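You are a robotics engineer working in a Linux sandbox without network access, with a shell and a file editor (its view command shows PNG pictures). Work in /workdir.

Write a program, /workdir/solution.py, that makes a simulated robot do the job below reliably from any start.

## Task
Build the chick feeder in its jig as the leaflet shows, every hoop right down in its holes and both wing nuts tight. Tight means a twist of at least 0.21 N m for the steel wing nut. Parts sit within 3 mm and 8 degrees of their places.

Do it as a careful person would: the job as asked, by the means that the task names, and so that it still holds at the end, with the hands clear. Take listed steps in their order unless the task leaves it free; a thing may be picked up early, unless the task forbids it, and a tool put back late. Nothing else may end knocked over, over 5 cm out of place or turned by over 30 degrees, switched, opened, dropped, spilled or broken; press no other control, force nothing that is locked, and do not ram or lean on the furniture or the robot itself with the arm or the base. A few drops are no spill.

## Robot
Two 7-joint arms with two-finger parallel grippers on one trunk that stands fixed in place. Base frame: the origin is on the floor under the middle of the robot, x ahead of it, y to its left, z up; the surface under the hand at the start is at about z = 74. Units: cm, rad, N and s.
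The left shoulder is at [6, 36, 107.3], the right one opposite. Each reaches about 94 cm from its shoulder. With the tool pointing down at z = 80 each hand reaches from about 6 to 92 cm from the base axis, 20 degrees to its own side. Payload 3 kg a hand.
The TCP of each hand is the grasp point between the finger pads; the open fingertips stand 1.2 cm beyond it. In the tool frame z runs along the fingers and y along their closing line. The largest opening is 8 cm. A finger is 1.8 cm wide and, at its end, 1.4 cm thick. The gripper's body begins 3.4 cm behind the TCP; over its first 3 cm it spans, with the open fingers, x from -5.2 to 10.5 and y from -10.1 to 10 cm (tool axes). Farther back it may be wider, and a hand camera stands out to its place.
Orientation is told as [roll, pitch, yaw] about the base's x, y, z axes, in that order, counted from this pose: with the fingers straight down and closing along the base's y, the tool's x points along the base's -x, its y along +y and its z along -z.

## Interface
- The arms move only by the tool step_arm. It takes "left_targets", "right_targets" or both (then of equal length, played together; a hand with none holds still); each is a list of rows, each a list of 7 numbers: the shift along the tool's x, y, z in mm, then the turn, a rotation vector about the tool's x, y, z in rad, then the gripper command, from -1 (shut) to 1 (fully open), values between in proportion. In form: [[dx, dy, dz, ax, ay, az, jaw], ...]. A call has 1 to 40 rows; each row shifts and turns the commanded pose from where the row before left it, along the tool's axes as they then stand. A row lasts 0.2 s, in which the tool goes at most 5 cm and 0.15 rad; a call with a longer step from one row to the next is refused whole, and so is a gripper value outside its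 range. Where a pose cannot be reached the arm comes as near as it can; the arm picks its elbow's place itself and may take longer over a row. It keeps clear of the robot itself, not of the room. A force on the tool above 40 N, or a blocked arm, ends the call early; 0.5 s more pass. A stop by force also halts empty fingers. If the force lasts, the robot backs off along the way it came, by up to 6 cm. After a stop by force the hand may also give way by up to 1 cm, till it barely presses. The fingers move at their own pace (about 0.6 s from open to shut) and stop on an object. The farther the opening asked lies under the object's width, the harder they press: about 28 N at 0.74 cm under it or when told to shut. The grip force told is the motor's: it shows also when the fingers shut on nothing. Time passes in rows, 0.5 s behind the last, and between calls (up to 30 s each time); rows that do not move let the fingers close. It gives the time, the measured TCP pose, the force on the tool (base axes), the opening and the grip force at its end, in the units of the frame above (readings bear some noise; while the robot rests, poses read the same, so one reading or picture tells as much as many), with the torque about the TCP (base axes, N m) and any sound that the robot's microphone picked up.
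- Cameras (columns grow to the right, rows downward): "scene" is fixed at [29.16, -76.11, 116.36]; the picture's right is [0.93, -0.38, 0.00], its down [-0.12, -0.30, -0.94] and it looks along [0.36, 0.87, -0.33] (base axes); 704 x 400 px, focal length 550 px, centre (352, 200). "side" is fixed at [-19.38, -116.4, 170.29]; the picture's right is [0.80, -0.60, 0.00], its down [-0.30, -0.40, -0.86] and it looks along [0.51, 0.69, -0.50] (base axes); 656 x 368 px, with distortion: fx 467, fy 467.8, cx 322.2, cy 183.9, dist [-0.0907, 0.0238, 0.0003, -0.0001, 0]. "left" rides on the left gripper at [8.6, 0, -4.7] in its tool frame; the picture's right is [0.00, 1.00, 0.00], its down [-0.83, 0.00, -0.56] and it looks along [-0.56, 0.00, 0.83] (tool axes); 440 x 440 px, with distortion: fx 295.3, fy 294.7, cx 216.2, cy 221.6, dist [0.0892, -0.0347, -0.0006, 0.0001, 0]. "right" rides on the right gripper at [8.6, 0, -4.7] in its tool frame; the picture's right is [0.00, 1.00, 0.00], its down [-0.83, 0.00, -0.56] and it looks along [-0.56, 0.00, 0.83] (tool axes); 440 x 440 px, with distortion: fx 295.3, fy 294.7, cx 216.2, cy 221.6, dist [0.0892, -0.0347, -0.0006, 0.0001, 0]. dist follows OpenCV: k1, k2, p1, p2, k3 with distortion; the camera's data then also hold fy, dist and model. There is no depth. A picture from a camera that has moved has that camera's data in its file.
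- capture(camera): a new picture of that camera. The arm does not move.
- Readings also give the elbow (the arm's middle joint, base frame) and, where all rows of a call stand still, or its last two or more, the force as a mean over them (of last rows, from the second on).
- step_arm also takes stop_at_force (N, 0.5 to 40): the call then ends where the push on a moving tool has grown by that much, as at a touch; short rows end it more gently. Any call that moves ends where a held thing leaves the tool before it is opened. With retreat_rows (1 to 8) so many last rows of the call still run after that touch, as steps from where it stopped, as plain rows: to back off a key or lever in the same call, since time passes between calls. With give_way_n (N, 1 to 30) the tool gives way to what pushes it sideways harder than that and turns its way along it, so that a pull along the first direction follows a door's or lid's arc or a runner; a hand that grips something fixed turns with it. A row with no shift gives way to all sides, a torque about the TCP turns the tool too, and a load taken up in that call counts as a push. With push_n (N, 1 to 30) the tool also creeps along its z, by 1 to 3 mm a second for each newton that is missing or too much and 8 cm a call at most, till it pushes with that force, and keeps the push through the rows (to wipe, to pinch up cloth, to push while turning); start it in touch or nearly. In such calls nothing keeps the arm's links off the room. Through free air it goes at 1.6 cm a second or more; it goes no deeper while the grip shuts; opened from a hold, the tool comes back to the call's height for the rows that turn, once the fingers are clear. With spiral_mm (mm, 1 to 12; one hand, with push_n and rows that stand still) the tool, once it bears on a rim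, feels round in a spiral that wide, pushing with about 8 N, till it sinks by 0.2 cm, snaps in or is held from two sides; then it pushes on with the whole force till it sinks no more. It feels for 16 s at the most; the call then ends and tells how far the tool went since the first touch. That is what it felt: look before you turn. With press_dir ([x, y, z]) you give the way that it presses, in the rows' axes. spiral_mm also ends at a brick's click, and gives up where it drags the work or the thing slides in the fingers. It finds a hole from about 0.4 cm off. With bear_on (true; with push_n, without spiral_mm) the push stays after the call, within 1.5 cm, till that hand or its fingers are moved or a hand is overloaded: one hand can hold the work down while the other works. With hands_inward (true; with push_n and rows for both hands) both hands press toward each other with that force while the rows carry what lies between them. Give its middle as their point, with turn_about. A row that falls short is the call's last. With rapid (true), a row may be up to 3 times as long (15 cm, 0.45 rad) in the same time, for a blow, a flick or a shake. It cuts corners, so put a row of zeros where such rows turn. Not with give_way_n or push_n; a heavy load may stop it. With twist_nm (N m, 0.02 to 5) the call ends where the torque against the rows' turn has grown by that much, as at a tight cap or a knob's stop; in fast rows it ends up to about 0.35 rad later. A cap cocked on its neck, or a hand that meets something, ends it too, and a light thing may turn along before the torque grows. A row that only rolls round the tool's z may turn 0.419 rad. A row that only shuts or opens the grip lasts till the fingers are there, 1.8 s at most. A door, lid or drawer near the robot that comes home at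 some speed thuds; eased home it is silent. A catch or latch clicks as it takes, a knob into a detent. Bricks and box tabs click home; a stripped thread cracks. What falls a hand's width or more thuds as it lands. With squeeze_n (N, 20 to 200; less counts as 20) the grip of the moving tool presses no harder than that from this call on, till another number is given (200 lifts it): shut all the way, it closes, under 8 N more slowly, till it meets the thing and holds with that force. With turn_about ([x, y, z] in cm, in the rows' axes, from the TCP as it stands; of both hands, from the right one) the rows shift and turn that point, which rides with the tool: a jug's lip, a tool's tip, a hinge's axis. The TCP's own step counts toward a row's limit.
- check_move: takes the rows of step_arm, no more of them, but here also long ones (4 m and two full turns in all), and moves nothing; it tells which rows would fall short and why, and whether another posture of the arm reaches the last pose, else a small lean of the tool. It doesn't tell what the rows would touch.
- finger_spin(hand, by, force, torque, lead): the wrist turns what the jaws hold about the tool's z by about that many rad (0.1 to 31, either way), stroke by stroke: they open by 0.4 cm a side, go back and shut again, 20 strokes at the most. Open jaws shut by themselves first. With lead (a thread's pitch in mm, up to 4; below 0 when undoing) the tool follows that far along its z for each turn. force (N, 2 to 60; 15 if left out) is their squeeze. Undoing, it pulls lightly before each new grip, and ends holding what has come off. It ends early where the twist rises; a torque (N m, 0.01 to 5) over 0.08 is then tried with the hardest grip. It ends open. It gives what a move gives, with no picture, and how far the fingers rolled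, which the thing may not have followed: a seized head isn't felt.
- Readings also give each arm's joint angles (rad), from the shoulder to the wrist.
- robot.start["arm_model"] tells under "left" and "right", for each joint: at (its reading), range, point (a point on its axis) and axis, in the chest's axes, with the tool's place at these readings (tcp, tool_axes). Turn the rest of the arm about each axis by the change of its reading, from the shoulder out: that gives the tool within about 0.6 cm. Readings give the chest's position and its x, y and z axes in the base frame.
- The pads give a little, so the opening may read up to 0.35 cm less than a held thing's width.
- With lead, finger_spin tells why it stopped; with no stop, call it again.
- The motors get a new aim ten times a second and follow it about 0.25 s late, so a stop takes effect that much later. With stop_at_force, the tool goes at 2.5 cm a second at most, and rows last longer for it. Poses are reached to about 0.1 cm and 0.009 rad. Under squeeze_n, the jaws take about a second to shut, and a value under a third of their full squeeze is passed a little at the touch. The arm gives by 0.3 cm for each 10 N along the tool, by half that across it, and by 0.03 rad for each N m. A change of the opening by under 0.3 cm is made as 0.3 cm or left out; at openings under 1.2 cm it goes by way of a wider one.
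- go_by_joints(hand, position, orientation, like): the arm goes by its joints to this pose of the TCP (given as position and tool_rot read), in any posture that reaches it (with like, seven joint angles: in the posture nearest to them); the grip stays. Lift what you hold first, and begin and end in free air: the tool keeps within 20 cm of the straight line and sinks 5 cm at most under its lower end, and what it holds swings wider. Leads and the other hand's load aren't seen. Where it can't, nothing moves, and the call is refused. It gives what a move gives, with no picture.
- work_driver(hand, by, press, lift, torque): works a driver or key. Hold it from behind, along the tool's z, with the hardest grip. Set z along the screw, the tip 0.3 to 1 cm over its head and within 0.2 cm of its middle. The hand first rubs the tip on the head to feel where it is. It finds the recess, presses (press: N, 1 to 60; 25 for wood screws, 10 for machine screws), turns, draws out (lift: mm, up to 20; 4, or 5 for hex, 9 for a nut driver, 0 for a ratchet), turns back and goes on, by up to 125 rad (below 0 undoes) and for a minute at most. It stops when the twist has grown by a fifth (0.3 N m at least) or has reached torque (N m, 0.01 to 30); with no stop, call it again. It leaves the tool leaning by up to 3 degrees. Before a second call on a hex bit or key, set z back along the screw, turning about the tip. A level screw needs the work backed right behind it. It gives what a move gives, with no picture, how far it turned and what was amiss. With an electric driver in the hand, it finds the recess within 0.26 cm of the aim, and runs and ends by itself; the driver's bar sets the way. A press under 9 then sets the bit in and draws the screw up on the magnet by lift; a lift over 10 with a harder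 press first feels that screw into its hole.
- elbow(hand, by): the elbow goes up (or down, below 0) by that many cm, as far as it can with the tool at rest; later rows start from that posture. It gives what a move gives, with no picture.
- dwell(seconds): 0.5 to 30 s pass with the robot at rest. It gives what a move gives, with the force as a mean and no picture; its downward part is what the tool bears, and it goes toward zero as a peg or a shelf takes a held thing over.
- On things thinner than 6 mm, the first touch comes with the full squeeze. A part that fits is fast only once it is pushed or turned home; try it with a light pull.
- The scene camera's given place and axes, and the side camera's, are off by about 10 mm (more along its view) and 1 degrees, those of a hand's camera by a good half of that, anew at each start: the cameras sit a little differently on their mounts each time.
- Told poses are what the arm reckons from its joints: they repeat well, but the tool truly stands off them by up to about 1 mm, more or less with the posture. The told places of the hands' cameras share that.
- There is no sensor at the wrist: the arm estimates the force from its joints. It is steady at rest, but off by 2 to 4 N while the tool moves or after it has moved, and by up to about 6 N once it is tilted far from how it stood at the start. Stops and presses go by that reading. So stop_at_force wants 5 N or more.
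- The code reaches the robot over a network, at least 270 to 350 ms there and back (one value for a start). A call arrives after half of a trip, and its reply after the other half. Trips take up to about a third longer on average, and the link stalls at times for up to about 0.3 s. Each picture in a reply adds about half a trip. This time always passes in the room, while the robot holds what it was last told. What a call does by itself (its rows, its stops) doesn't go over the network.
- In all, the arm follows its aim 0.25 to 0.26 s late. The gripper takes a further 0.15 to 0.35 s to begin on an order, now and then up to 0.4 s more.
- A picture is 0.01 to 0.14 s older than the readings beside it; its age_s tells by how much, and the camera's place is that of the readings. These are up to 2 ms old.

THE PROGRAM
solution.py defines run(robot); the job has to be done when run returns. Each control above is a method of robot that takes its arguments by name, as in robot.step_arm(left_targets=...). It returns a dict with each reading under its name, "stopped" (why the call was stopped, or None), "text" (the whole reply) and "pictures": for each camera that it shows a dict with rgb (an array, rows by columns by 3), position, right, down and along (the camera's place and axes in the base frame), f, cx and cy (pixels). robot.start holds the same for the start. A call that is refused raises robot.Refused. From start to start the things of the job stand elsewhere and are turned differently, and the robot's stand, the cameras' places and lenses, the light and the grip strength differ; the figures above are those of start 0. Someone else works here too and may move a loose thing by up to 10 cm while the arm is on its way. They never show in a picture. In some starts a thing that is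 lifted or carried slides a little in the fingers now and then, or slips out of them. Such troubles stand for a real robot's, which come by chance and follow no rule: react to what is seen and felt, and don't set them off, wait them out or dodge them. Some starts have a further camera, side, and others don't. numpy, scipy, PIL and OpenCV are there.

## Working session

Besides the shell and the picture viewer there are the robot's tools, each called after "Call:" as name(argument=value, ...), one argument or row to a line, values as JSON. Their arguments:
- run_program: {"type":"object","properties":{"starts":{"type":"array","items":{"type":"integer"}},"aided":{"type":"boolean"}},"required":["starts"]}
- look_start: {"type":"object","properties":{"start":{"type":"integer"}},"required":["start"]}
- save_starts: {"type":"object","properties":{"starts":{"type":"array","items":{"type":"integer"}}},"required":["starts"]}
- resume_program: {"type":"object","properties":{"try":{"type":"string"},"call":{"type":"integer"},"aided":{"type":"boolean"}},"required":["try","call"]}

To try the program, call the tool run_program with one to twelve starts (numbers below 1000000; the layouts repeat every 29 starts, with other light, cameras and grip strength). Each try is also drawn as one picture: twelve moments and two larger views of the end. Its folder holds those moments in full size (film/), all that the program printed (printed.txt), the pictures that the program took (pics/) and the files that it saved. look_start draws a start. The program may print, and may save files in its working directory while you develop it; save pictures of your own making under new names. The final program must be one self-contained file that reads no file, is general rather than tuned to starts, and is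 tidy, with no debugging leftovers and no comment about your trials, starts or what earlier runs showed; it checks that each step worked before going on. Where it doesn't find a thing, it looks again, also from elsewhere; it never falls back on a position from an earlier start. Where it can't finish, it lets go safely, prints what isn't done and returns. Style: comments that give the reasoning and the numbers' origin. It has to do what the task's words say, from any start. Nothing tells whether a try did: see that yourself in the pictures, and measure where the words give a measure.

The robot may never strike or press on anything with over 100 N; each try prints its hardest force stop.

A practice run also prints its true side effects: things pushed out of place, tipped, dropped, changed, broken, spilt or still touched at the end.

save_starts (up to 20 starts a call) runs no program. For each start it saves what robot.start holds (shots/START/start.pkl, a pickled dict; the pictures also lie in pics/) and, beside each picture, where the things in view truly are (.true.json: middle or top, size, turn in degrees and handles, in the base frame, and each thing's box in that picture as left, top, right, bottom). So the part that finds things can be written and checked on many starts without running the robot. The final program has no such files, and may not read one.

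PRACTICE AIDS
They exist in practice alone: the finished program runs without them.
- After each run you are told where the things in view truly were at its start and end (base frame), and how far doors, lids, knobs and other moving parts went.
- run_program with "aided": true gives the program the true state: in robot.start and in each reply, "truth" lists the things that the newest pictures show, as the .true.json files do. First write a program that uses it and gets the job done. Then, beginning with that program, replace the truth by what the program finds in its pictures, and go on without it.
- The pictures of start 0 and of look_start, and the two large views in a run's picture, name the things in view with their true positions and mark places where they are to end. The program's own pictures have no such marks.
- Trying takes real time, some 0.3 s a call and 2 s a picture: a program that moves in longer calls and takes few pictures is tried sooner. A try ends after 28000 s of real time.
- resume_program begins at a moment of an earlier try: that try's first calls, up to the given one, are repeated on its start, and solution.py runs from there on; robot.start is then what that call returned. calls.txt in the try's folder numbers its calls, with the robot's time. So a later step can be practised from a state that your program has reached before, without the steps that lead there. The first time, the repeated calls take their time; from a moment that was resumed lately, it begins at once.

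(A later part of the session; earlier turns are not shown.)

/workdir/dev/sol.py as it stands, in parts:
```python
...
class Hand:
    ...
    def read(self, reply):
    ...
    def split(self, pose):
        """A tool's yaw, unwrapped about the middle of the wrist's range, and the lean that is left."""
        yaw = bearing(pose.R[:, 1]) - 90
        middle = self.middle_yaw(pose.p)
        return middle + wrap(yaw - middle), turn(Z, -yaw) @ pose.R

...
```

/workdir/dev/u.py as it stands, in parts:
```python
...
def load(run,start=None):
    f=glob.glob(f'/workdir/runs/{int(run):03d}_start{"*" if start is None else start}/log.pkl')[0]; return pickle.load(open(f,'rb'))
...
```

```bash
cd /workdir && cat > dev/t23.py <<'EOF'
import glob,re,pickle,numpy as np
for d in sorted(glob.glob('/workdir/runs/04[24]_start*')):
    N=open(d+'/notes.txt').read().split('\n')
    i=[k for k,l in enumerate(N) if 'inspect bar' in l]
    if not i: continue
    i=i[-1]; L=pickle.load(open(d+'/log.pkl','rb')); T=L[-1]['truth']
    # last known truths
    last={}
    for e in L[-12:]:
        for t in e['truth'] or []:
            last[(t['name'],t['centre'][1]>np.mean([u['centre'][1] for u in e['truth'] if 'bar' in u['name']] or [0]) if 'bar' not in t['name'] else 0)]=t
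    nuts=[t['centre'] for k,t in last.items() if 'nut' in k[0]]; bar=[t for k,t in last.items() if 'bar' in k[0]][0]
    br=[round(((t['yaw']+45)%90)-45) for k,t in sorted(last.items()) if 'bracket' in k[0]]
    hb=[l for l in N[:i] if 'hold bar' in l][-1]
    pr=[l for l in N[:i] if 'probe' in l][-1]
    ib=[re.search(r'\] \[(.*?)\]',l).group(1).split()[2] for l in N if 'inspect bracket' in l]
    print(d[-3:],np.round(np.array(bar['centre'])-np.mean(nuts,0),2)[:2] if len(nuts)==2 else None,bar['yaw'],br,re.sub(' +',' ',re.search(r'bar (.*?\])',N[i]).group(1)),ib[2:])
EOF
python3 dev/t23.py
```

```text
172 [-0.1  0.2] -90.0 [0, -1] 0.96 [-0.02 0.02 -0.11] ['-1.3', '-1.3', '-1.', '8.3', '6.6', '-0.', '0.7', '0.6']
173 [-0.2  0.1] -90.0 [2, 0] 0.97 [-0.04 0. -0.11] ['2.8', '2.8', '0.4', '0.5', '-0.5', '5.', '4.9', '0.2', '0.3', '1.9']
174 [ 0.1 -0.1] -90.0 [0, 3] 0.98 [ 0.01 -0.01 -0.14] ['1.', '1.9', '2.8', '2.5', '3.2', '-0.1', '0.2', '0.1']
175 [-0.2  0. ] 90.0 [1, -2] 0.97 [ 0.04 -0.03 -0.16] ['-1.6', '-2.2', '-2.', '6.9', '6.5', '0.1', '0.3', '0.8']
176 [0.1 0.1] 90.0 [0, 3] 0.99 [-0. 0.01 -0.15] ['2.6', '2.4', '2.6', '4.1', '4.6', '-0.2', '0.3', '-0.1']
177 [ 0.  -0.1] 90.0 [0, -1] 0.96 [-0.04 0.01 -0.15] ['-0.9', '-1.7', '-1.2', '5.8', '5.6', '0.1', '0.6', '-0.']
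178 [-0.1 -0.2] -90.0 [0, -2] 0.98 [-0.11 -0.03 -0.15] ['-1.5', '-2.4', '-1.8', '2.5', '3.1', '-0.1', '0.3', '0.5']
179 [0.05 0.  ] -91.0 [0, 1] 0.97 [ 0.03 -0.05 -0.2 ] ['1.8', '1.2', '1.7', '3.1', '3.3', '-0.2', '0.5', '0.']
180 [0. 0.] -91.0 [2, 1] 0.98 [-0.05 -0.03 -0.17] ['0.1', '3.9', '4.', '0.5', '0.4', '0.8', '3.4', '3.4', '0.2', '0.5', '2.']
181 [-0.1  0.2] 89.0 [3, 0] 0.98 [ 0.07 -0. -0.16] ['0.4', '0.9', '0.3', '3.7', '4.2', '0.', '0.4', '3.1']
182 [-0.1  0. ] -90.0 [2, 1] 0.97 [ 0. 0.01 -0.17] ['1.9', '1.4', '1.5', '2.8', '2.2', '2.4']
183 [-0.1  0. ] 91.0 [0, -2] 0.98 [-0.07 -0. -0.19] ['-1.8', '-1.7', '-1.9', '2.5', '3.2', '0.8', '0.', '0.1']
191 [0. 0.] 90.0 [1, 1] 0.98 [-0.02 -0. -0.15] ['0.1', '1.4', '0.9', '1.4', '5.3', '5.4', '0.5', '1.2', '1.7']
196 [-0.1  0.1] -91.0 [1, 1] 0.99 [-0.03 -0.02 -0.13] ['2.6', '2.9', '0.1', '0.1', '0.6', '5.5', '3.5', '0.2', '0.6', '1.5']
197 [ 0.  -0.1] -90.0 [0, 0] 0.98 [-0.07 -0.07 -0.16] ['-0.5', '0.5', '0.4', '0.6', '4.9', '5.', '-0.2', '0.3', '-0.1']
198 [-0.1  0. ] -90.0 [0, -2] 0.97 [ 0.03 0.01 -0.17] ['6.4', '6.9', '-0.3', '-0.5', '-1.8', '3.8', '3.9', '-0.1', '0.4', '-0.']
199 [0.  0.1] -90.0 [0, 0] 0.98 [ 0.06 -0.01 -0.08] ['6.2', '6.9', '0.', '-0.3', '0.1', '4.1', '4.', '-0.1', '0.2', '0.2']
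200 [-0.1  0. ] -90.0 [1, -1] 0.98 [ 0.01 -0.02 -0.17] ['0.3', '-1.9', '-2.5', '0.2', '-0.3', '-0.8', '7.6', '6.8', '0.6', '0.2', '1.4']
201 [0. 0.] -90.0 [0, -1] 0.96 [-0.07 0. -0.16] ['-1.', '-1.8', '-1.2', '7.', '6.4', '-1.1', '0.5', '0.1']
202 [ 0.  -0.1] -90.0 [0, 0] 0.99 [-0.02 -0.08 -0.16] ['0.3', '0.1', '0.2', '3.9', '3.4', '-0.1', '0.2', '-0.2']
203 [-0.1  0.1] -90.0 [0, 1] 0.97 [ 0.05 0.09 -0.13] ['0.2', '-0.1', '1.', '4.1', '4.8', '0.1', '0.9', '0.']
204 [-0.1  0.2] 90.0 [1, 1] 0.98 [-0.02 0.08 -0.13] ['1.2', '1.2', '0.9', '6.5', '6.2', '0.1', '0.7', '1.']
205 [-0.1  0. ] 90.0 [0, 0] 0.97 [-0.04 0.04 -0.16] ['0.', '-0.3', '0.1', '3.4', '4.', '-0.1', '0.6', '-0.']
206 [-0.1  0. ] 90.0 [2, 0] 0.98 [ 0.01 0. -0.14] ['8.7', '9.7', '0.2', '0.1', '-0.1', '2.2', '2.4', '2.3']
```

```bash
cd /workdir && dev/build.sh && python3 dev/lint.py && cmp solution.py dev/final_v1.py && echo same && wc -l src/*.py && cat dev/build.sh
```

```text
2445 lines; over 130: []
same
   120 src/10_base.py
   131 src/20_view.py
   144 src/25_edges.py
   167 src/30_hand.py
   146 src/35_parts.py
   129 src/40_trough.py
   132 src/50_bench.py
   228 src/55_search.py
   161 src/57_lost.py
   532 src/60_handle.py
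   287 src/70_nuts.py
   169 src/75_recover.py
   127 src/90_run.py
  2473 total
#!/bin/bash
cd /workdir
if [ -n "$1" ]; then cat src/*.py dev/harness.py dev/st.py dev/$1.py > solution.py
else cat src/*.py | grep -v '^ *\(note\|mark\)(' | python3 -c "
import re,sys
sys.stdout.write(re.sub(r'\n+(# -----)',r'\n\n\n\1',sys.stdin.read()))" > solution.py; fi
cat src/*.py > dev/sol.py; python3 -m py_compile solution.py
```

```bash
cd /workdir && cat src/10_base.py src/30_hand.py
```

```text
"""Builds the chick feeder in its jig, in the leaflet's order: two partitions,
eight hoops, two fork brackets, two wing nuts, the spinner bar.

Everything is found with the hand cameras, which are first calibrated on the
trough's hole pattern.  Lengths are in cm and angles in degrees unless noted.
The parts' sizes were measured in rectified close-ups; the hand's come from the
robot's description and from pictures of it.
"""
import copy
import functools
import itertools
from dataclasses import dataclass

import cv2
import numpy as np
from scipy.optimize import least_squares
from scipy.spatial import cKDTree
from scipy.spatial.transform import Rotation

X, Y, Z = np.eye(3)
TOOL_DOWN = np.diag([-1.0, 1.0, -1.0])   # the tool's axes at roll = pitch = yaw = 0
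CAMERA_AT = np.array([8.6, 0.0, -4.7])   # the hand camera, in the tool frame
CAMERA_ALONG = np.array([-0.5635, 0.0, 0.8261])
SHOULDER = {"left": np.array([6.0, 36.0, 107.3]), "right": np.array([6.0, -36.0, 107.3])}
PARKING = np.array([40.0, 42.0])         # where the left hand waits; the right one opposite
BENCH = 74.0                             # as told; the trough's measured height refines it
FINGERTIP = 1.2                          # beyond the TCP


class Trouble(Exception):
    """A step did not work and cannot be mended."""


class Mishap(Exception):
    """Something went wrong with a thing in a way that another try may mend."""

    def __init__(self, thing, what):
        super().__init__(f"the {thing.name} {what}")
        self.thing = thing


# ------------------------------------------------------------------ geometry

def turn(axis, degrees):
    return Rotation.from_rotvec(np.radians(degrees) * np.asarray(axis, float)).as_matrix()


def down(yaw=0.0, pitch=0.0, roll=0.0):
    """Tool axes for fingers down.  A positive pitch lifts the camera's side."""
    return turn(Z, yaw) @ turn(Y, pitch) @ turn(X, roll) @ TOOL_DOWN


def heading(degrees):
    return turn(Z, degrees) @ X


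def bearing(v):
    return float(np.degrees(np.arctan2(v[1], v[0])))


def wrap(degrees, period=360.0):
    return (degrees + period / 2) % period - period / 2


def norm(v):
    return np.linalg.norm(v, axis=-1)


def unit(v):
    return v / norm(v)[..., None]


def at_height(p, z):
    return np.array([p[0], p[1], z], float)


def want(value, enough, weight=1.0):
    """A cost that is nothing where a margin is enough and rises ever faster below."""
    return weight * max(enough - value, 0) ** 2


def angle_between(a, b):
    return np.degrees(Rotation.from_matrix(a.T @ b).magnitude())


class Pose:
    """A rigid frame: origin p and axes R (as columns)."""

    def __init__(self, p, R=np.eye(3)):
        self.p, self.R = np.array(p, float), np.array(R, float)

    def __call__(self, points):
        return np.asarray(points, float) @ self.R.T + self.p

    def __matmul__(self, other):
        return Pose(self(other.p), self.R @ other.R)

    def inv(self):
        return Pose(-self.R.T @ self.p, self.R.T)

    def shifted(self, d):
        return Pose(self.p + d, self.R)

    def turned(self, axis, degrees, about):
        R = turn(axis, degrees)
        return Pose(about + R @ (self.p - about), R @ self.R)

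    def nudged(self, v):
        """Shifted by v[:3] and turned by the rotation vector v[3:] (rad), in its own axes."""
        return self @ Pose(v[:3], Rotation.from_rotvec(v[3:6]).as_matrix())

    @property
    def yaw(self):
        return bearing(self.R[:, 0])


def flat(p, yaw):
    return Pose(p, turn(Z, yaw))


# ------------------------------------------------------------------ the arms

class Hand:
    """One arm.  Rows continue from the commanded pose, so that is tracked as `aim`."""

    def __init__(self, robot, side):
        self.robot, self.side = robot, side
        self.sign = 1 if side == "left" else -1
        self.mount = np.zeros(6)         # the camera's true place in its told frame
        self.trough = None               # as this arm reckons; the arms differ by up to 1 mm
        self.hues = None                 # of steel and of the bench, in this camera's colour cast
        self.read(robot.start)
        self.aim, self.jaw = self.pose, 8.0
        self.held, self.hold = None, None   # a thing, and its pose in the tool frame

    def read(self, reply):
        self.reply = reply
        rotation = Rotation.from_euler("xyz", reply[self.side + "_tool_rot"]).as_matrix()
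        self.pose = Pose(reply[self.side + "_position"], rotation @ TOOL_DOWN)
        self.joints = np.array(reply[self.side + "_joint angles"])
        self.force = np.array(reply[self.side + "_ft_force"])
        self.moment = np.array(reply[self.side + "_moment"])
        self.opening = reply[self.side + "_opening"]

    def rows(self, path, start):
        rows = []
        for pose in path:
            step = start.inv() @ pose
            rows.append([*map(float, step.p * 10), *map(float, Rotation.from_matrix(step.R).as_rotvec()),
                         float(np.clip(self.jaw / 4 - 1, -1, 1))])
            start = pose
        return rows

    def follow(self, path, **options):
        """Plays a list of poses, one a row.  Returns why it was stopped, or None."""
        for first in range(0, len(path), 40):
            part, start = path[first:first + 40], self.aim
            self.read(self.robot.step_arm(**{self.side + "_targets": self.rows(part, start)}, **options))
            self.aim = part[-1]
            if self.held and self.jaw == 0 and (self.opening < 0.04 or "left the tool" in (self.reply["stopped"] or "")):
                thing, self.held, self.aim = self.held, None, self.pose
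                thing.pose = self.pose @ self.hold
                raise Mishap(thing, "slipped out of the jaws")
            if self.reply["stopped"]:
                self.aim = self.pose
                return self.reply["stopped"]
            if norm(self.pose.p - self.aim.p) > 1.0:
                self.aim = self.pose
                return "out of reach"
            if not options and norm(start.p - self.aim.p) > 0.15:
                # The commanded pose creeps, and each move scatters by 0.3 mm: so trust each reading in part.
                off = self.aim.inv() @ self.pose
                self.aim = self.aim.nudged(0.4 * np.r_[off.p, Rotation.from_matrix(off.R).as_rotvec()])
        return None

    def line(self, goal, step=4.0, start=None, twist=8.0):
        """Poses along the straight way to a goal; a row may go 5 cm and 8.6 degrees."""
        start = start or self.aim
        spin = Rotation.from_matrix(start.R.T @ goal.R).as_rotvec()
        n = max(1, int(np.ceil(max(norm(goal.p - start.p) / step, np.degrees(norm(spin)) / twist) - 1e-6)))
        return [Pose(start.p + (goal.p - start.p) * i / n, start.R @ Rotation.from_rotvec(spin * i / n).as_matrix())
                for i in range(1, n + 1)]

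    def move(self, goal, step=4.0, **options):
        return self.follow(self.line(goal, step), **options)

    def swing(self, goal, start=None):
        """Like line(), but turning about the vertical the way that the wrist's range allows."""
        start = start or self.aim
        (yaw0, lean0), (yaw1, lean1) = self.split(start), self.split(goal)
        tilt = Rotation.from_matrix(lean0.T @ lean1).as_rotvec()
        n = max(1, int(np.ceil(max(norm(goal.p - start.p) / 4, (abs(yaw1 - yaw0) + np.degrees(norm(tilt))) / 8))))
        return [Pose(start.p + (goal.p - start.p) * t,
                     turn(Z, yaw0 + (yaw1 - yaw0) * t) @ lean0 @ Rotation.from_rotvec(tilt * t).as_matrix())
                for t in np.arange(1, n + 1) / n]

    def split(self, pose):
        """A tool's yaw, unwrapped about the middle of the wrist's range, and the lean that is left."""
        yaw = bearing(pose.R[:, 1]) - 90
        middle = self.middle_yaw(pose.p)
        return middle + wrap(yaw - middle), turn(Z, -yaw) @ pose.R

    def middle_yaw(self, p):
        # The last joint's range is centred 45 degrees off the arm's own bearing.
        return bearing(p - SHOULDER[self.side]) - 45 * self.sign

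    def wrist(self, pose):
        """From the arm's model: it lies 21 cm behind the TCP and 8.8 cm off the tool's axis, toward the shoulder."""
        return pose(8.8 * unit(pose.inv()(SHOULDER[self.side]) * [1, 1, 0]) - 21 * Z)

    def forearm_room(self, pose, cloud):
        """The room around the forearm's end, which bulges out by 12.5 cm to the left of the wrist and may dip by 20 degrees."""
        wrist, left = self.wrist(pose), heading(bearing(pose.p - SHOULDER[self.side]) + 90)
        return min(norm(cloud - wrist).min(initial=99) - 6, norm(cloud - wrist - 8 * left).min(initial=99) - 7)

    def slack(self, pose):
        """How far the arm stays short of its full stretch or fold, and the wrist of its stops (a cm for 5 degrees)."""
        # From the arm's model: the wrist keeps 21.3 to 71.9 cm from the shoulder; the upper arm spans 32.7 cm,
        # the forearm 39.3 cm with its axis 12 degrees lower; and the hand can point 33 degrees above that axis.
        shoulder = SHOULDER[self.side]
        wrist = self.wrist(pose) - shoulder
        span, out = norm(wrist), heading(bearing(pose.p - shoulder))
        bend = np.arccos(np.clip((span ** 2 + 39.3 ** 2 - 32.7 ** 2) / (2 * 39.3 * span), -1, 1))
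        raised = np.degrees(np.arctan2(pose.R[:, 2] @ out, -pose.R[2, 2]) - np.arctan2(wrist @ out, -wrist[2]) + bend) + 12
        beside = norm(pose(-14 * Z)[:2] - PARKING * [1, -self.sign]) - 29   # the other hand, when that is parked
        rolled = abs(self.split(pose)[0] - self.middle_yaw(pose.p))
        return min(71.9 - span, span - 21.3, (33 - raised) / 5, (160 - rolled) / 5, beside)

    def within_reach(self, pose):
        """A pose for looking, drawn toward the middle of the arm's range if need be: at full stretch the elbow may lock."""
        way = at_height([50, 20 * self.sign], pose.p[2]) - pose.p
        drawn = (pose.shifted(share * way) for share in np.linspace(0, 1, 31))
        return next((near for near in drawn if self.slack(near) > 1.3), pose)

    @property
    def twisted(self):
        """With the wrist near the shoulder's axis, the first and third joints wind up against each other."""
        return abs(self.joints[2]) > 1.0

    @property
    def wound_up(self):
        """So near those joints' stops, at 2.86 rad, that the arm no longer follows its rows."""
        return np.abs(self.joints[[0, 2]]).max() > 2.7

    def untwist(self):
        """Back to the posture with the elbow straight up, if it is not near that; for free air only."""
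        if abs(self.joints[2]) < 0.4:
            return
        like = [float(np.radians(bearing(self.pose.p - SHOULDER[self.side]))), -0.3, 0.0, 2.5, 0.0, 1.0, 0.0]
        try:
            self.read(self.robot.go_by_joints(hand=self.side, position=self.reply[self.side + "_position"],
                                              orientation=self.reply[self.side + "_tool_rot"], like=like))
        except self.robot.Refused as refusal:
            print(f"the {self.side} arm keeps its posture: {refusal}")
        self.aim = self.pose

    def press(self, goal, force, step=0.1):
        """Goes slowly to a goal and stops at a touch.  At 0.5 cm/s the arm's lag adds some 6 N."""
        return self.follow(self.line(goal, step), stop_at_force=force)

    def grip(self, opening):
        self.jaw = opening
        return self.follow([self.aim])

    def settle(self, goal, back=Z):
        """Arrives within about 0.5 mm.  The arm ignores steps under 1 mm, so it comes in by 2.5 mm steps."""
        for _ in range(3):
            stopped = self.follow(self.line(goal.shifted(0.5 * back), 1.0) + [goal.shifted(0.25 * back), goal])
            if stopped or (norm(self.pose.p - goal.p) < 0.08 and angle_between(self.pose.R, goal.R) < 0.4):
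                break
        return stopped

    def solids(self):
        return [(self.pose, low, high) for low, high, _ in zip(*hand_boxes(self.opening))]

    def look(self, at=None):
        """A picture from this hand's camera.  at: the other hand, if that is in it."""
        picture = self.robot.capture(camera=self.side)["pictures"][self.side]
        return View(picture, self.mount, self.opening, self.hues, (at or self).solids())


def viewpoint(target, distance, yaw=0.0, pitch=0.0):
    """The tool pose from which the hand camera looks at a target."""
    R = down(yaw, pitch)
    return Pose(target - R @ (CAMERA_ALONG * distance + CAMERA_AT), R)
```

```bash
cd /workdir && cat src/50_bench.py src/60_handle.py
```

```text
# ------------------------------------------- the bench, and moving about over it

class Thing:
    def __init__(self, name, part, pose):
        self.name, self.part, self.pose = name, part, pose
        self.holder = None               # the rack or block that it stands in
        self.seat = None                 # its pose on the trough, once it is built in

    @property
    def middle(self):
        return self.pose(self.part.centre)

    @property
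    def top(self):
        return self.pose(self.part.cloud)[:, 2].max()


class Bench:
    """What stands where, and the two hands that work among it."""

    def __init__(self, robot):
        self.robot = robot
        self.left, self.right = self.hands = Hand(robot, "left"), Hand(robot, "right")
        self.things, self.height = [], BENCH

    def add(self, name, part, pose):
        self.things.append(Thing(name, part, pose))
        return self.things[-1]

    def other(self, hand):
        return self.left if hand is self.right else self.right

    def standing(self, without=()):
        return [t for t in self.things if t.pose is not None and t not in without
                and all(t is not hand.held for hand in self.hands)]

    def cloud(self, without=()):
        return np.vstack([np.zeros((0, 3))] + [t.pose(t.part.cloud) for t in self.standing(without)])

    def blockers(self, without=()):
        """Boxes that hide what lies behind them."""
        return [box for t in self.standing(without) for box in t.part.solids(t.pose)]

    def room(self, hand, poses, opening, cloud, load=None):
        """The least room, beyond what it needs, around a hand and its load (part, hold) at some poses."""
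        low, high, needed = hand_boxes(opening)
        corners, tall, least = box_corners(low, high), cloud[cloud[:, 2] > self.height + 5], 3.0
        for pose in poses:
            points = pose.inv()(cloud)
            near = (np.abs(points - [2, 0, -13]) < [14, 14, 18]).all(1)
            # The fingers work close to things on purpose, so a millimetre counts for more there;
            # and the bench's height is known so well that it only has to be cleared.
            least = min(least, ((box_gaps(points[near], low, high) - needed) * np.where(needed < 0.2, 4, 1)).min(),
                        1 + (pose(corners)[..., 2].min(1) - self.height - needed).min() * 8, hand.forearm_room(pose, tall))
            if load:
                part, hold = load
                bounds = part.cloud.min(0)[None], part.cloud.max(0)[None]
                # A load may slide down by 2 cm in the jaws, so it wants three times the room.
                least = min(least, (box_gaps((pose @ hold).inv()(cloud), *bounds)[0] - 0.3) / 3,
                            (pose @ hold)(part.cloud)[:, 2].min() - self.height - 0.3)
        return least

    def travel(self, hand, goal, polite=True, within=0.0):
        """Takes a hand to a goal, or within some cm.

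        If the arm gets stuck, it rises, sends the other one off, takes its usual posture and tries again.
        """
        if polite:
            self.make_way(hand, goal)
            if hand.twisted and not hand.held:
                self.park(hand)
        stopped = hand.follow(self.route(hand, goal))
        if stopped and norm(hand.pose.p - goal.p) >= within:
            note(f"STUCK {hand.side} {stopped[:30]} at {hand.pose.p} for {goal.p} {hand.joints} {hand.reply['text'][-300:]}")
            hand.move(Pose(at_height(hand.aim.p, max(hand.aim.p[2], self.height + 28)), hand.aim.R))
            if polite and not self.other(hand).held:
                self.park(self.other(hand))
            hand.untwist()
            stopped = hand.follow(self.route(hand, goal))
        if stopped and norm(hand.pose.p - goal.p) >= within:
            raise Trouble(f"the {hand.side} arm is stuck: {stopped}")

    def route(self, hand, goal):
        """Poses on a free way to a goal: up, across and down, no higher than it has to."""
        cloud, load = self.cloud(), hand.held and (hand.held.part, hand.hold)
        opening = max(hand.jaw, hand.opening)
        # Where the ends themselves are cramped, the way up and down need not be roomier than they are.
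        wanted = min(1.0, self.room(hand, [hand.aim, goal], opening, cloud, load) - 0.05)
        best = (-np.inf, None)
        for back, rise in itertools.product((0, 6, 14), (0, 3, 7, 12, 18)):
            level = max(hand.aim.p[2], goal.p[2]) + rise
            ends = [Pose(at_height(end.p, level) - back * X * (end.p[0] > 62), end.R) for end in (hand.aim, goal)]
            if back == rise == 0 and self.room(hand, hand.swing(goal), opening, cloud, load) > 2:
                ends = [hand.aim, goal]
            legs = hand.line(ends[0]), hand.swing(ends[1], ends[0]), hand.line(goal, start=ends[1])
            path = sum(legs, [])
            halves = [hand.line(b, 2.0, a) for a, b in zip([hand.aim] + path, path)]
            merit = min(self.room(hand, sum(halves, []), opening, cloud, load) - wanted, 0,
                        min(map(hand.slack, path)) - min(1.0, hand.slack(goal), hand.slack(hand.aim)) + 0.3)
            if norm(ends[1].p - ends[0].p) > 8:      # a long way across is taken fast, and less exactly
                merit -= 0.1 * want(self.room(hand, legs[1], opening, cloud, load), 1)
            if merit > best[0]:
                best = (merit, legs)
            if merit >= 0:
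                break
        if best[0] < -0.5 - max(wanted, 0):
            raise Trouble(f"there is no free way for the {hand.side} hand")
        # The arm lags a quarter of a second: a row's rest at each corner keeps it from cutting across.
        path, start = [], hand.aim
        for leg in best[1]:
            if norm(leg[-1].p - start.p) + angle_between(leg[-1].R, start.R) > 1e-3:
                path += path[-1:] + leg
            start = leg[-1]
        return path or [goal]

    def parking(self, hand):
        return Pose([*PARKING * [1, hand.sign], self.height + 30], down())

    def park(self, hand):
        if norm(hand.aim.p - self.parking(hand).p) > 1:
            self.travel(hand, self.parking(hand), polite=False)
        hand.untwist()

    def make_way(self, hand, goal):
        """Sends the other hand off if it is near this one's way."""
        other = self.other(hand)
        way = np.linspace(hand.aim.p, goal.p, 12)
        beyond = (way[:, 1].max() - other.aim.p[1]) if hand is self.right else (other.aim.p[1] - way[:, 1].min())
        if not other.held and (beyond > -8 or norm((way - other.aim.p)[:, :2]).min() < 24):
            self.park(other)


# ------------------------------------------------- picking up and putting in

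PAD = np.array([0, 0, 0.3])              # the middle of the pads, in the tool frame


def grip_at(point, yaw, pitch, cost=0.0, rest=Pose([0, 0, 0])):
    """A pair (cost, hold): a part's pose in the tool frame with the pads on one of its points.

    The point and the hand's angles are given in a level frame, in which the part has the pose `rest`.
    """
    R = down(yaw, pitch)
    return cost + abs(pitch) / 8, Pose(point - R @ PAD, R).inv() @ rest


def grips(points, yaws, pitches):
    return [grip_at(np.array(point), yaw, pitch) for point, yaw, pitch in itertools.product(points, yaws, pitches)]


def pad_height(pitch):
    """How low the pads' middle may go over a level: their corners, 0.9 cm out and on, keep 1.5 mm off it."""
    return 0.15 + 0.9 * (np.cos(np.radians(pitch)) + abs(np.sin(np.radians(pitch))))


# Where to feel for a seat, around the place that the pictures give, in steps of its play; x is toward the camera.
ALL_AROUND = (np.zeros(3),) * 2 + (*(0.09 * heading(60 * i) for i in range(6)), *(0.18 * heading(45 * i) for i in range(8)))


def in_line(*steps):
    return tuple(step * X + aside * Y for aside in (0, 0.08, -0.08) for step in steps)


@dataclass
class Handling:
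    grips: list
    opening: float                       # of the jaws as they come and go
    width: tuple                         # the least and most that the jaws read when shut on it
    entry: float = 0.0                   # height over its seat at which it first meets the trough
    watched: bool = False                # seen edge-on by its own hand, so the other one has to look too
    lead: tuple = (0, 0, 2.0)            # from where it comes to the entry, in its own axes
    grounded: bool = False               # so low that the fingertips have to touch the bench
    level_view: bool = False             # seen from the side alone while held, so only its height can be measured
    search: tuple = ALL_AROUND


NUT_PITCH = -25                          # at the studs: the box on the hand's back then clears the bracket
HANDLING = {
    "partition": Handling(grips([[0, 0, -2.0]], (0, 180), (0, 8, -8, 16, -16)), 1.8, (0.04, 0.4), -FLOOR, True),
    # A hoop is taken at a bend: on its straight top it would swing between the pads.
    "hoop": Handling(grips([[x, 0, -0.55] for x in (-1.4, 1.4)], (0, 180), (0, 8, -8, 16, -16, 24, -24)),
                     1.4, (0.04, 0.55), 1.38, True),
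    # The upright passes the trough's end wall by only 1 mm, so it comes down further out.
    "bracket": Handling(grips([[UPRIGHT, 0, SLOT_BOTTOM - 1.4]], (90, -90), [0])
                        + [grip_at(np.array([UPRIGHT, 0, SLOT_BOTTOM - 1]), yaw, pitch, 1.5)
                           for yaw in (90, -90) for pitch in (10, -10, 20, -20)],
                        4.0, (0.04, 0.45), STUD_TOP - END_PLATE, lead=(0.6, 0, 3.0)),
    # By its wing tips, which leaves its whole face in the camera's view.
    "nut": Handling(grips([[0, 0, 1.55]], (90, -90), [NUT_PITCH]), 4.2, (2.6, 3.3), 0.95, level_view=True,
                    search=in_line(0, 0.11, -0.11, 0.22, -0.22, 0.33, -0.33)),
    # Off its middle, toward the camera's side, the bar's near end stays in the picture.  It has 2.5 mm of play
    # lengthwise; if it has to catch on a fork, then better at that end, where the hand feels it.
    "bar": Handling([grip_at(np.array([k * x, 0, pad_height(pitch) + 0.05 - BAR_HALF]), yaw, pitch, x / 3)
                     for yaw, k in ((0, -1), (180, 1)) for x in (4.5, 6, 7.5, 9) for pitch in (0, 8, -8)],
                    3.0, (1.3, 1.95), BRACKET_HEIGHT - SLOT_BOTTOM + 0.65, True, search=in_line(0.06, 0.22, -0.12, 0.38)),
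}


def either_way(pose):
    return [pose, pose.turned(Z, 180, pose.p)]


# For each place on the trough, from left to right, the poses in which a thing sits there equally well.
SEATS = {"partition": [either_way(flat([x, 0, FLOOR + PARTITION_HEIGHT], 90)) for x in (GUIDE, -GUIDE)],
         "hoop": [either_way(flat([x, 0, HOOP_DROP - HANDLING["hoop"].entry], 90)) for x in HOLES[::-2, 0]],
         "bracket": [[flat([STUD, 0, END_PLATE], 0)], [flat([-STUD, 0, END_PLATE], 180)]],
         "nut": [either_way(flat([x, 0, STUD_TOP - HANDLING["nut"].entry], 90)) for x in (STUD, -STUD)]}


def way_out(tool):
    """The steepest way between the open jaws, scaled to rise by 1 cm."""
    way = Z - tool.R[2, 1] * tool.R[:, 1]
    return way / way[2]


def effort(bench, hand, tool, opening, cloud):
    """How hard it is for a hand to come down to a pose; infinite if it cannot."""
    if tool.R[2, 2] > -0.42 or abs(tool.R[2, 1]) > 0.72:   # pitched by over 65 degrees, or rolled by over 46
        return np.inf
    slack = min(hand.slack(tool), hand.slack(tool.shifted(7 * Z)))
    if slack < 0.7:
        return np.inf
    room = bench.room(hand, [tool.shifted(rise * way_out(tool)) for rise in (0, 2, 5)], opening, cloud)
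    if room < -0.35:
        return np.inf
    # With its camera toward the robot a hand turns least; and its wrist should not lean out over other people's things.
    return (want(slack, 4, 0.5) + want(room, 1, 3) + abs(wrap(hand.split(tool)[0])) / 150
            + want(max(46, abs(tool.p[1])), abs(tool(-25 * Z)[1]), 0.1))


def ease(bench, pose, handling, hands, cloud):
    """The least effort with which one of some hands could take a thing at some pose."""
    return min((effort(bench, hand, pose @ hold.inv(), handling.opening, cloud) for hand in hands for _, hold in handling.grips),
               default=np.inf)


def plan(bench, things, handling, targets, hands=None, touching=False):
    """The easiest (cost, hand, thing, hold, target) that takes one of some things to one of some (cost, pose), or None."""
    cloud, starts, best = bench.cloud(things if touching else ()), [], None
    for hand, thing, (cost, hold) in itertools.product(hands or bench.hands, things, handling.grips):
        tool = thing.pose @ hold.inv()
        cost += effort(bench, hand, tool, handling.opening, cloud) + norm(tool.p - SHOULDER[hand.side]) / 100
        if cost < np.inf:
            starts.append((cost, hand, thing, hold))
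    for cost, hand, thing, hold in sorted(starts, key=lambda start: start[0]):
        cloud = bench.cloud([thing])
        for extra, target in targets:
            if best is None or cost + extra < best[0]:
                total = cost + extra + effort(bench, hand, target @ hold.inv(), handling.opening, cloud)
                if total < (best[0] if best else np.inf):
                    best = total, hand, thing, hold, target
    return best


def plan_seating(bench, things, seats, hands=None):
    """The easiest (hand, thing, hold, seat) that takes one of some things to one of some seats on the trough, or None."""
    choice = plan(bench, things, HANDLING[things[0].name], [(0, bench.trough.pose @ seat) for seat in seats], hands)
    note(f"plan {things[0].name} {choice and (choice[1].side, round(choice[0], 1), np.round(choice[2].pose.p, 1))}")
    return choice and (*choice[1:4], bench.trough.pose.inv() @ choice[4])


def on_feeder(bench, place):
    return (np.abs(bench.trough.pose.inv()(place)) < np.abs(TROUGH.cloud).max(0))[:2].all()


def refit(bench, thing, views):
    """A standing thing's pose in close pictures, near the one it is thought to have; or None."""
    blockers, guess = bench.blockers([thing]), thing.pose
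    boxes = lambda pose: thing.part.solids(pose) + blockers
    if thing.name == "hoop":
        guess = max((leaning(guess, lean) for lean in np.arange(-14, 15, 2)),
                    key=lambda pose: support(views, HOOP.outline.placed(pose), blockers, 3)[0])
    # Hoops and partitions lean in their slots; a nut turns about its axis even when it lies.
    lean, spin = {"hoop": (2, 0.01), "partition": (2, 0.01), "nut": (0.01, 6)}.get(thing.name, (0.01, 0.01))
    place = lambda v: sliding(guess)(v).nudged(np.radians([0, 0, 0, v[3], 0, v[4]])).shifted(v[5] * Z)
    pose, overall = fit_outline(views, thing.part.outline, place, np.array([0.3, 0.3, 2, lean, spin, 0.03]), (9, 5, 3, 2), boxes)
    if thing.part is BAR and overall < 0.85:
        return None                      # shifted lengthwise, it still bears out most of its outline
    # The newest picture that shows enough of it tells whether it is still there.
    seen = [support([view], thing.part.outline.placed(pose), boxes(pose)) for view in views[::-1]]
< truncated lines 282-400 >
...t(bench, bar):
    """Slides a bar that lies too near the leaflet or the feeder for the hand's wide body to where it can be taken."""
    cloud, targets = bench.cloud([bar]), []
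    low = cKDTree(cloud[cloud[:, 2] < bar.top + 1])
    for way in itertools.product((0, -5, 5, -10, 10), np.arange(-10, 10.5, 1)):
        way = bar.pose.R[:, :2] @ way
        gaps = [low.query(bar.pose(BAR.cloud) + share * way)[0].min() for share in np.linspace(0, 1, 8)]
        if min(gaps) >= min(gaps[0], 1.0):
            pose = bar.pose.shifted(way)
            targets.append((ease(bench, pose, HANDLING["bar"], bench.hands, cloud) + norm(way) / 4, pose))
    # Open jaws in line with it, a fingertip on either side of its middle, keep it from turning.
    handling = Handling([grip_at(np.array([x, 0, BAR_HALF + pad_height(pitch) - 0.15]), yaw, pitch, abs(x) / 2)
                         for x in (0, -3, 3) for yaw in (90, -90) for pitch in (0, 10, -10)], 8.0, ())
    choice = plan(bench, [bar], handling, [target for target in targets if target[0] < np.inf], touching=True)
    if choice is None:
        raise Trouble("no hand can get at the bar")
    _, hand, _, hold, target = choice
    hand.jaw = handling.opening
    resight(bench, bar, close_looks(bench, hand, bar, bar.pose.p, 1, 19))
    if not drag(bench, hand, bar.pose @ hold.inv(), target.p - bar.pose.p, 0.5):
        raise Mishap(bar, "was not under the fingers")
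    bar.pose = target
    return True


def beside_feeder(bench, thing):
    return np.vstack([bench.cloud([thing]), bench.trough.pose(FEEDER.cloud)])


def free_spots(bench, thing, rest, handling, hands, otherwise=np.inf):
    """Pairs (cost, flat pose) on the near half of the bench where one of some hands could take a resting thing.

    otherwise: the cost of a spot where they could not.
    """
    cloud, spots = beside_feeder(bench, thing), []
    size = norm(rest(thing.part.cloud)[:, :2]).max()
    for x, y in itertools.product((40, 45, 50, 58), range(-42, 43, 7)):
        space = norm(cloud[:, :2] - [x, y]).min() - size
        for yaw in range(0, 360, 45) if space > 3.3 else ():
            spot = flat([x, y, bench.height], yaw)
            cost = min(ease(bench, spot @ rest, handling, hands, cloud), otherwise)
            spots.append((cost + want(space, 11.3, 0.03) + norm(spot.p - thing.pose.p) / 15, spot))
    return sorted((spot for spot in spots if spot[0] < np.inf), key=lambda spot: spot[0])


def make_room(bench, thing):
    """Moves the nearest loose bracket away from a thing: so tall, it bars the hand's wide body.  False if there is none."""
    gap = lambda pose: norm((pose(UPRIGHT * X) - thing.middle)[:2])
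    handling, rest = HANDLING["bracket"], Pose(1.22 * X)
    brackets = [t for t in bench.things if t.name == "bracket" and t.seat is None and t is not thing]
    for bracket in sorted(brackets, key=lambda t: gap(t.pose)):
        if gap(bracket.pose) < 17:
            spots = free_spots(bench, bracket, rest, handling, bench.hands)
            choice = plan(bench, [bracket], handling, [(cost, spot @ rest) for cost, spot in spots if gap(spot @ rest) > 20])
            if choice:
                note(f"make room {bracket.pose.p} -> {choice[4].p}")
                pick(bench, choice[1], bracket, choice[3], handling)
                set_down(bench, choice[1], choice[4], handling.opening)
                return True
    return False


def put_aside(bench, hand):
    """Lays the held thing on a free spot of the bench, as it hangs in the jaws."""
    thing, cloud = hand.held, bench.cloud()
    now = hand.pose @ hand.hold
    rest = Pose(-at_height(now(thing.part.cloud).mean(0) - now.p, (now(thing.part.cloud) - now.p)[:, 2].min()), now.R)
    spots = [flat([x, y, bench.height], yaw) @ rest for x in (40, 46, 52) for y in range(-42, 43, 7) for yaw in range(0, 360, 45)]
    target = min(spots, key=lambda spot: effort(bench, hand, spot @ hand.hold.inv(), hand.opening + 2, cloud)
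                 + want(cKDTree(cloud).query(spot(thing.part.cloud))[0].min(), 8) + norm(spot.p - now.p) / 15)
    set_down(bench, hand, target, hand.opening + 2)


def watch_from(bench, hand, thing, seat):
    """Brings the other hand to where it sees a thing in its seat from the side; of a long thing, the near end."""
    other = bench.other(hand)
    target = hand.trough(seat.p - [9 * hand.sign * (thing.name == "bar"), 0, 1.5])
    cloud = np.vstack([bench.cloud(), hand.pose(HAND_CLOUD), hand.pose(HAND_CLOUD) - 4 * Z])
    poses = [viewpoint(target, distance, -other.sign * yaw, pitch) for distance in (28, 30, 33)
             for yaw, pitch in ((52, -26), (40, -24), (62, -20))]
    blockers = bench.blockers([bench.trough, thing])
    usable = [pose for pose in poses if other.slack(pose) > 2 and bench.room(other, [pose], 8, cloud) > 0.2]
    if not usable:
        return None
    pose = min(usable, key=lambda pose: hidden(target + sheet(3, 2, 3), pose(CAMERA_AT), blockers).mean().round(1))
    if norm(pose.p - other.aim.p) > 4 or bench.room(other, [other.aim], 8, cloud) < -0.5:
        other.jaw = 8.0
        bench.travel(other, pose, polite=False, within=8)   # the robot may keep it farther from the working arm
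    return other


def follow_trough(bench, hand, view, blockers):
    """Corrects this arm's idea of the trough, and of all that is built into it."""
    trough = locate_trough(view, hand.trough, blockers)
    if trough is not None:
        note(f"trough {hand.side} {np.round(trough.p - hand.trough.p, 2)} {trough.yaw - hand.trough.yaw:.2f}")
        hand.trough = trough
    for thing in bench.things:
        if thing.seat is not None:
            thing.pose = hand.trough @ thing.seat


def look_at_work(bench, hand, watcher):
    """Pictures from a hand over the trough and from the one that watches it, if any, in the first one's reckoning."""
    views = [hand.look()]
    around = bench.blockers([bench.trough])
    if hand.held:
        around += hand.held.part.solids(hand.pose @ hand.hold)
    if watcher:
        views.append(watcher.look(hand))
        follow_trough(bench, watcher, views[1], around)
    follow_trough(bench, hand, views[0], around)
    if watcher:
        # Both see the same trough, which takes out the difference between the two arms' reckoning.
        views[1].cam = hand.trough @ watcher.trough.inv() @ views[1].cam
    return views


def measure_hold(bench, hand, views, level_view):
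    """Finds from pictures how the held thing now sits in the jaws: it may have slid down, or swung about the pads."""
    part, blockers = hand.held.part, bench.blockers()
    boxes = lambda pose: part.solids(pose) + blockers
    before = hand.pose @ hand.hold
    usual = np.array([support([view], part.outline.placed(before), boxes(before))[1] for view in views])
    spread = np.array([1e-3, 0.02, 0.2, 0.5, 1e-2, 1e-2] if level_view else [0.2, 0.02, 0.2, 0.5, 3, 0.3])

    def slid(hold, x, y, drop, roll, pitch, yaw):
        R = Rotation.from_rotvec([roll, pitch, yaw], degrees=True).as_matrix()
        return hand.pose @ Pose(PAD + [x, y, 0] - R @ PAD, R) @ hold.shifted(-drop * hand.pose.R[2])

    def shown(pose, reach=1):
        # A pose gains nothing by hiding most of the thing from view.
        seen = np.array([support([view], part.outline.placed(pose), boxes(pose), reach) for view in views])
        return np.mean(seen[:, 0] * np.minimum(seen[:, 1] / (0.85 * usual + 1), 1))

    def fit(guess, reaches):
        hold = hand.pose.inv() @ guess
        pose, _ = fit_outline(views, part.outline, lambda v: slid(hold, *v), spread, reaches, boxes)
        # Of two that fit alike, the one that has moved less is the likelier.
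        return shown(pose) - 0.05 * np.tanh(norm(pose(part.cloud) - before(part.cloud)).mean()), pose

    fits = [fit(before, (6, 4, 2, 1.5))]
    for widest in [0] if level_view else (9, 36):
        guesses = [slid(hand.hold, 0, 0, drop, 0, swing, 0)
                   for drop in np.arange(-0.6, 2.5, 0.3) for swing in range(-widest, widest + 1, 3)]
        fits += [fit(guess, (4, 3, 2, 1.5)) for guess in sorted(guesses, key=lambda pose: -shown(pose, 3))[:3 + widest // 15]]
        share, pose = max(fits, key=lambda found: found[0])
        if share > 0.8:
            break
    note(f"hold {hand.held.name} {share:.2f} {np.round((before.inv() @ pose).p, 2)} {np.round(Rotation.from_matrix(before.R.T @ pose.R).as_rotvec(degrees=True), 1)}")
    if share > 0.4:
        hand.hold = hand.pose.inv() @ pose


def feel_in(bench, hand, seat, handling, watcher):
    """Brings the held thing over its seat and lowers it; where it meets the rim, it tries again a little aside."""
    tool = lambda rise, aside=0: hand.trough @ seat.shifted(rise * Z + aside) @ hand.hold.inv()
    measure = lambda: measure_hold(bench, hand, look_at_work(bench, hand, watcher), handling.level_view)
    hover, lead = handling.entry + 0.4, seat.R @ handling.lead
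    measure()
    # If it has shifted in the jaws, the hand makes up for that while it is still high.
    if bench.room(hand, [tool(0), tool(hover)], hand.opening + 0.5, bench.cloud()) < -0.6 or hand.slack(tool(0)) < 0:
        return False
    hand.follow(hand.line(tool(hover, lead), 1.0) + hand.line(tool(hover + 0.5, lead * [1, 1, 0]), 1.0, tool(hover, lead)))
    for aside in handling.search @ turn(Z, tool(0).yaw - hand.trough.yaw).T:
        if hand.wound_up:
            break
        for _ in range(3):
            before = tool(hover)
            measure()
            hand.settle(tool(hover, aside))
            if norm(tool(hover).p - before.p) < 0.4:
                break
        hand.press(tool(handling.entry - 0.45, aside), 6)
        left = hand.pose.p[2] - tool(0).p[2]
        note(f"probe {aside} {bool(hand.reply['stopped'])} {handling.entry - left:.2f} F {hand.force}")
        if left < handling.entry - 0.2:
            hand.press(tool(-0.25), 8, 0.15)
            left = hand.pose.p[2] - tool(0).p[2]
            note(f"home {bool(hand.reply['stopped'])} {left:.2f} F {hand.force}")
            if left < 0.4 and hand.held.part is BAR:
                measure()                # caught at its far end, it swings about the pads with hardly any force
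                left = max((hand.pose @ hand.hold)(12 * k * X)[2] for k in (-1, 1)) - hand.trough(seat.p)[2]
                note(f"    ends {left:.2f}")
            if left < 0.4:
                return True
        hand.move(hand.aim.shifted((tool(hover + 0.3).p[2] - hand.aim.p[2]) * Z), 0.4)
    return False


def leave_in(hand, seat, handling):
    """Lets go of the held thing in its seat."""
    thing = hand.held
    if thing.name == "hoop":
        # In the middle of its holes a hoop falls over by 7.5 degrees; tipped against their wall, 1 mm off, it stands.
        hand.move(hand.aim.shifted(0.4 * Z), 0.3)
        hand.move(hand.trough @ seat.turned(Y, 1.5, seat(-HOOP_DROP * Z)).shifted(0.08 * X) @ hand.hold.inv(), 0.25)
    let_go(hand, min(handling.opening, 1.1) if thing.name == "hoop" else handling.opening)
    thing.holder, thing.seat, thing.pose = None, seat, hand.trough @ seat


def insert(bench, hand, seat, handling):
    """Puts the held thing into its seat on the trough, lets go and leaves upward."""
    thing = hand.held
    for _ in range(3):
        bench.travel(hand, hand.trough @ seat.shifted((handling.entry + 0.4) * Z + seat.R @ handling.lead) @ hand.hold.inv())
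        watcher = watch_from(bench, hand, thing, seat) if handling.watched else None
        if feel_in(bench, hand, seat, handling, watcher):
            return leave_in(hand, seat, handling)
        if hand.twisted:
            bench.park(hand)
    put_aside(bench, hand)
    raise Mishap(thing, "would not go into its place")


def as_built(bench, hand, thing, views):
    """How a built-in thing sits, and the share of its outline that the pictures bear out."""
    seat, part, blockers = hand.trough @ thing.seat, thing.part, bench.blockers([thing])
    boxes = lambda pose: part.solids(pose) + blockers
    # A hoop may lean in its holes, a bracket turn about its stud, and the bar spin as it likes.
    guesses = {"hoop": [leaning(seat.shifted(0.7 * Z), angle).shifted(-0.7 * Z) for angle in range(-8, 9, 2)],
               "bracket": [seat @ flat([0, 0, 0], angle) for angle in range(-8, 9, 2)],
               "bar": [seat @ Pose([0, 0, 0], turn(X, angle)) for angle in range(-45, 45, 5)]}.get(thing.name, [seat])
    guess = max(guesses, key=lambda pose: support(views, part.outline.placed(pose), boxes(pose), 2)[0])
    pose, share = fit_outline(views, part.outline, lambda v: guess.nudged(np.r_[v[:3], np.radians(v[3:])]),
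                              np.array([0.1, 0.1, 0.15, 1.5, 1.5, 1.5]), (6, 4, 2, 1.5), boxes)
    note(f"inspect {thing.name} {share:.2f} {np.round(seat.inv()(pose.p), 2)} {np.round(Rotation.from_matrix(seat.R.T @ pose.R).as_rotvec(degrees=True), 1)} {[(t['centre'], t['yaw'], t['tilt']) for t in truths(hand, thing.name) if norm(t['centre'] - pose(part.cloud.min(0) / 2 + part.cloud.max(0) / 2)) < 1.4]}")
    return pose, share


def straighten(bench, thing, pose):
    """Takes hold of a built-in thing as it stands and sets it square in its seat."""
    handling, seat = HANDLING[thing.name], thing.seat
    thing.pose, thing.seat = pose, None
    note(f"straighten {thing.name}")
    choice = plan_seating(bench, [thing], [seat])
    try:
        if choice:
            hand, _, hold, _ = choice
            take(bench, hand, thing, hold, handling)
            look_at_work(bench, hand, None)
            hand.follow(hand.line(hand.trough @ seat.shifted(0.03 * Z) @ hand.hold.inv(), 0.15, twist=2.0), stop_at_force=15)
            leave_in(hand, seat, handling)
    except Mishap as mishap:
        print(mishap)                    # the next look tells what has become of it
    thing.pose, thing.seat = bench.trough.pose @ seat, seat


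def make_sure(bench, hand, thing, look):
    """Checks a built-in thing in the pictures that look() takes, and sets it right if need be.  False if it is not there."""
    # A hoop's lean is seen to at the end, so it is judged at its tips.
    # Bare steel shows 0.65 of its outline and more, the red bar 0.94.
    point, shift, angle, enough = {"hoop": (-HOOP_DROP * Z, 0.3, 10, 0.55), "bracket": (0 * Z, 0.3, 2.5, 0.55),
                                   "partition": (-2.4 * Z, 0.3, 6, 0.55), "bar": (0 * Z, 0.4, 180, 0.8)}[thing.name]
    for _ in range(3):
        pose, share = as_built(bench, hand, thing, look())
        if share < enough + 0.1:         # perhaps only a poor point of view
            pose, share = as_built(bench, hand, thing, close_looks(bench, hand, thing, thing.middle, 3, 19))
        seat = hand.trough @ thing.seat
        if share < enough:
            return False
        if norm(pose(point) - seat(point)) < shift and angle_between(pose.R, seat.R) < angle:
            break
        straighten(bench, thing, pose)
    return True
```

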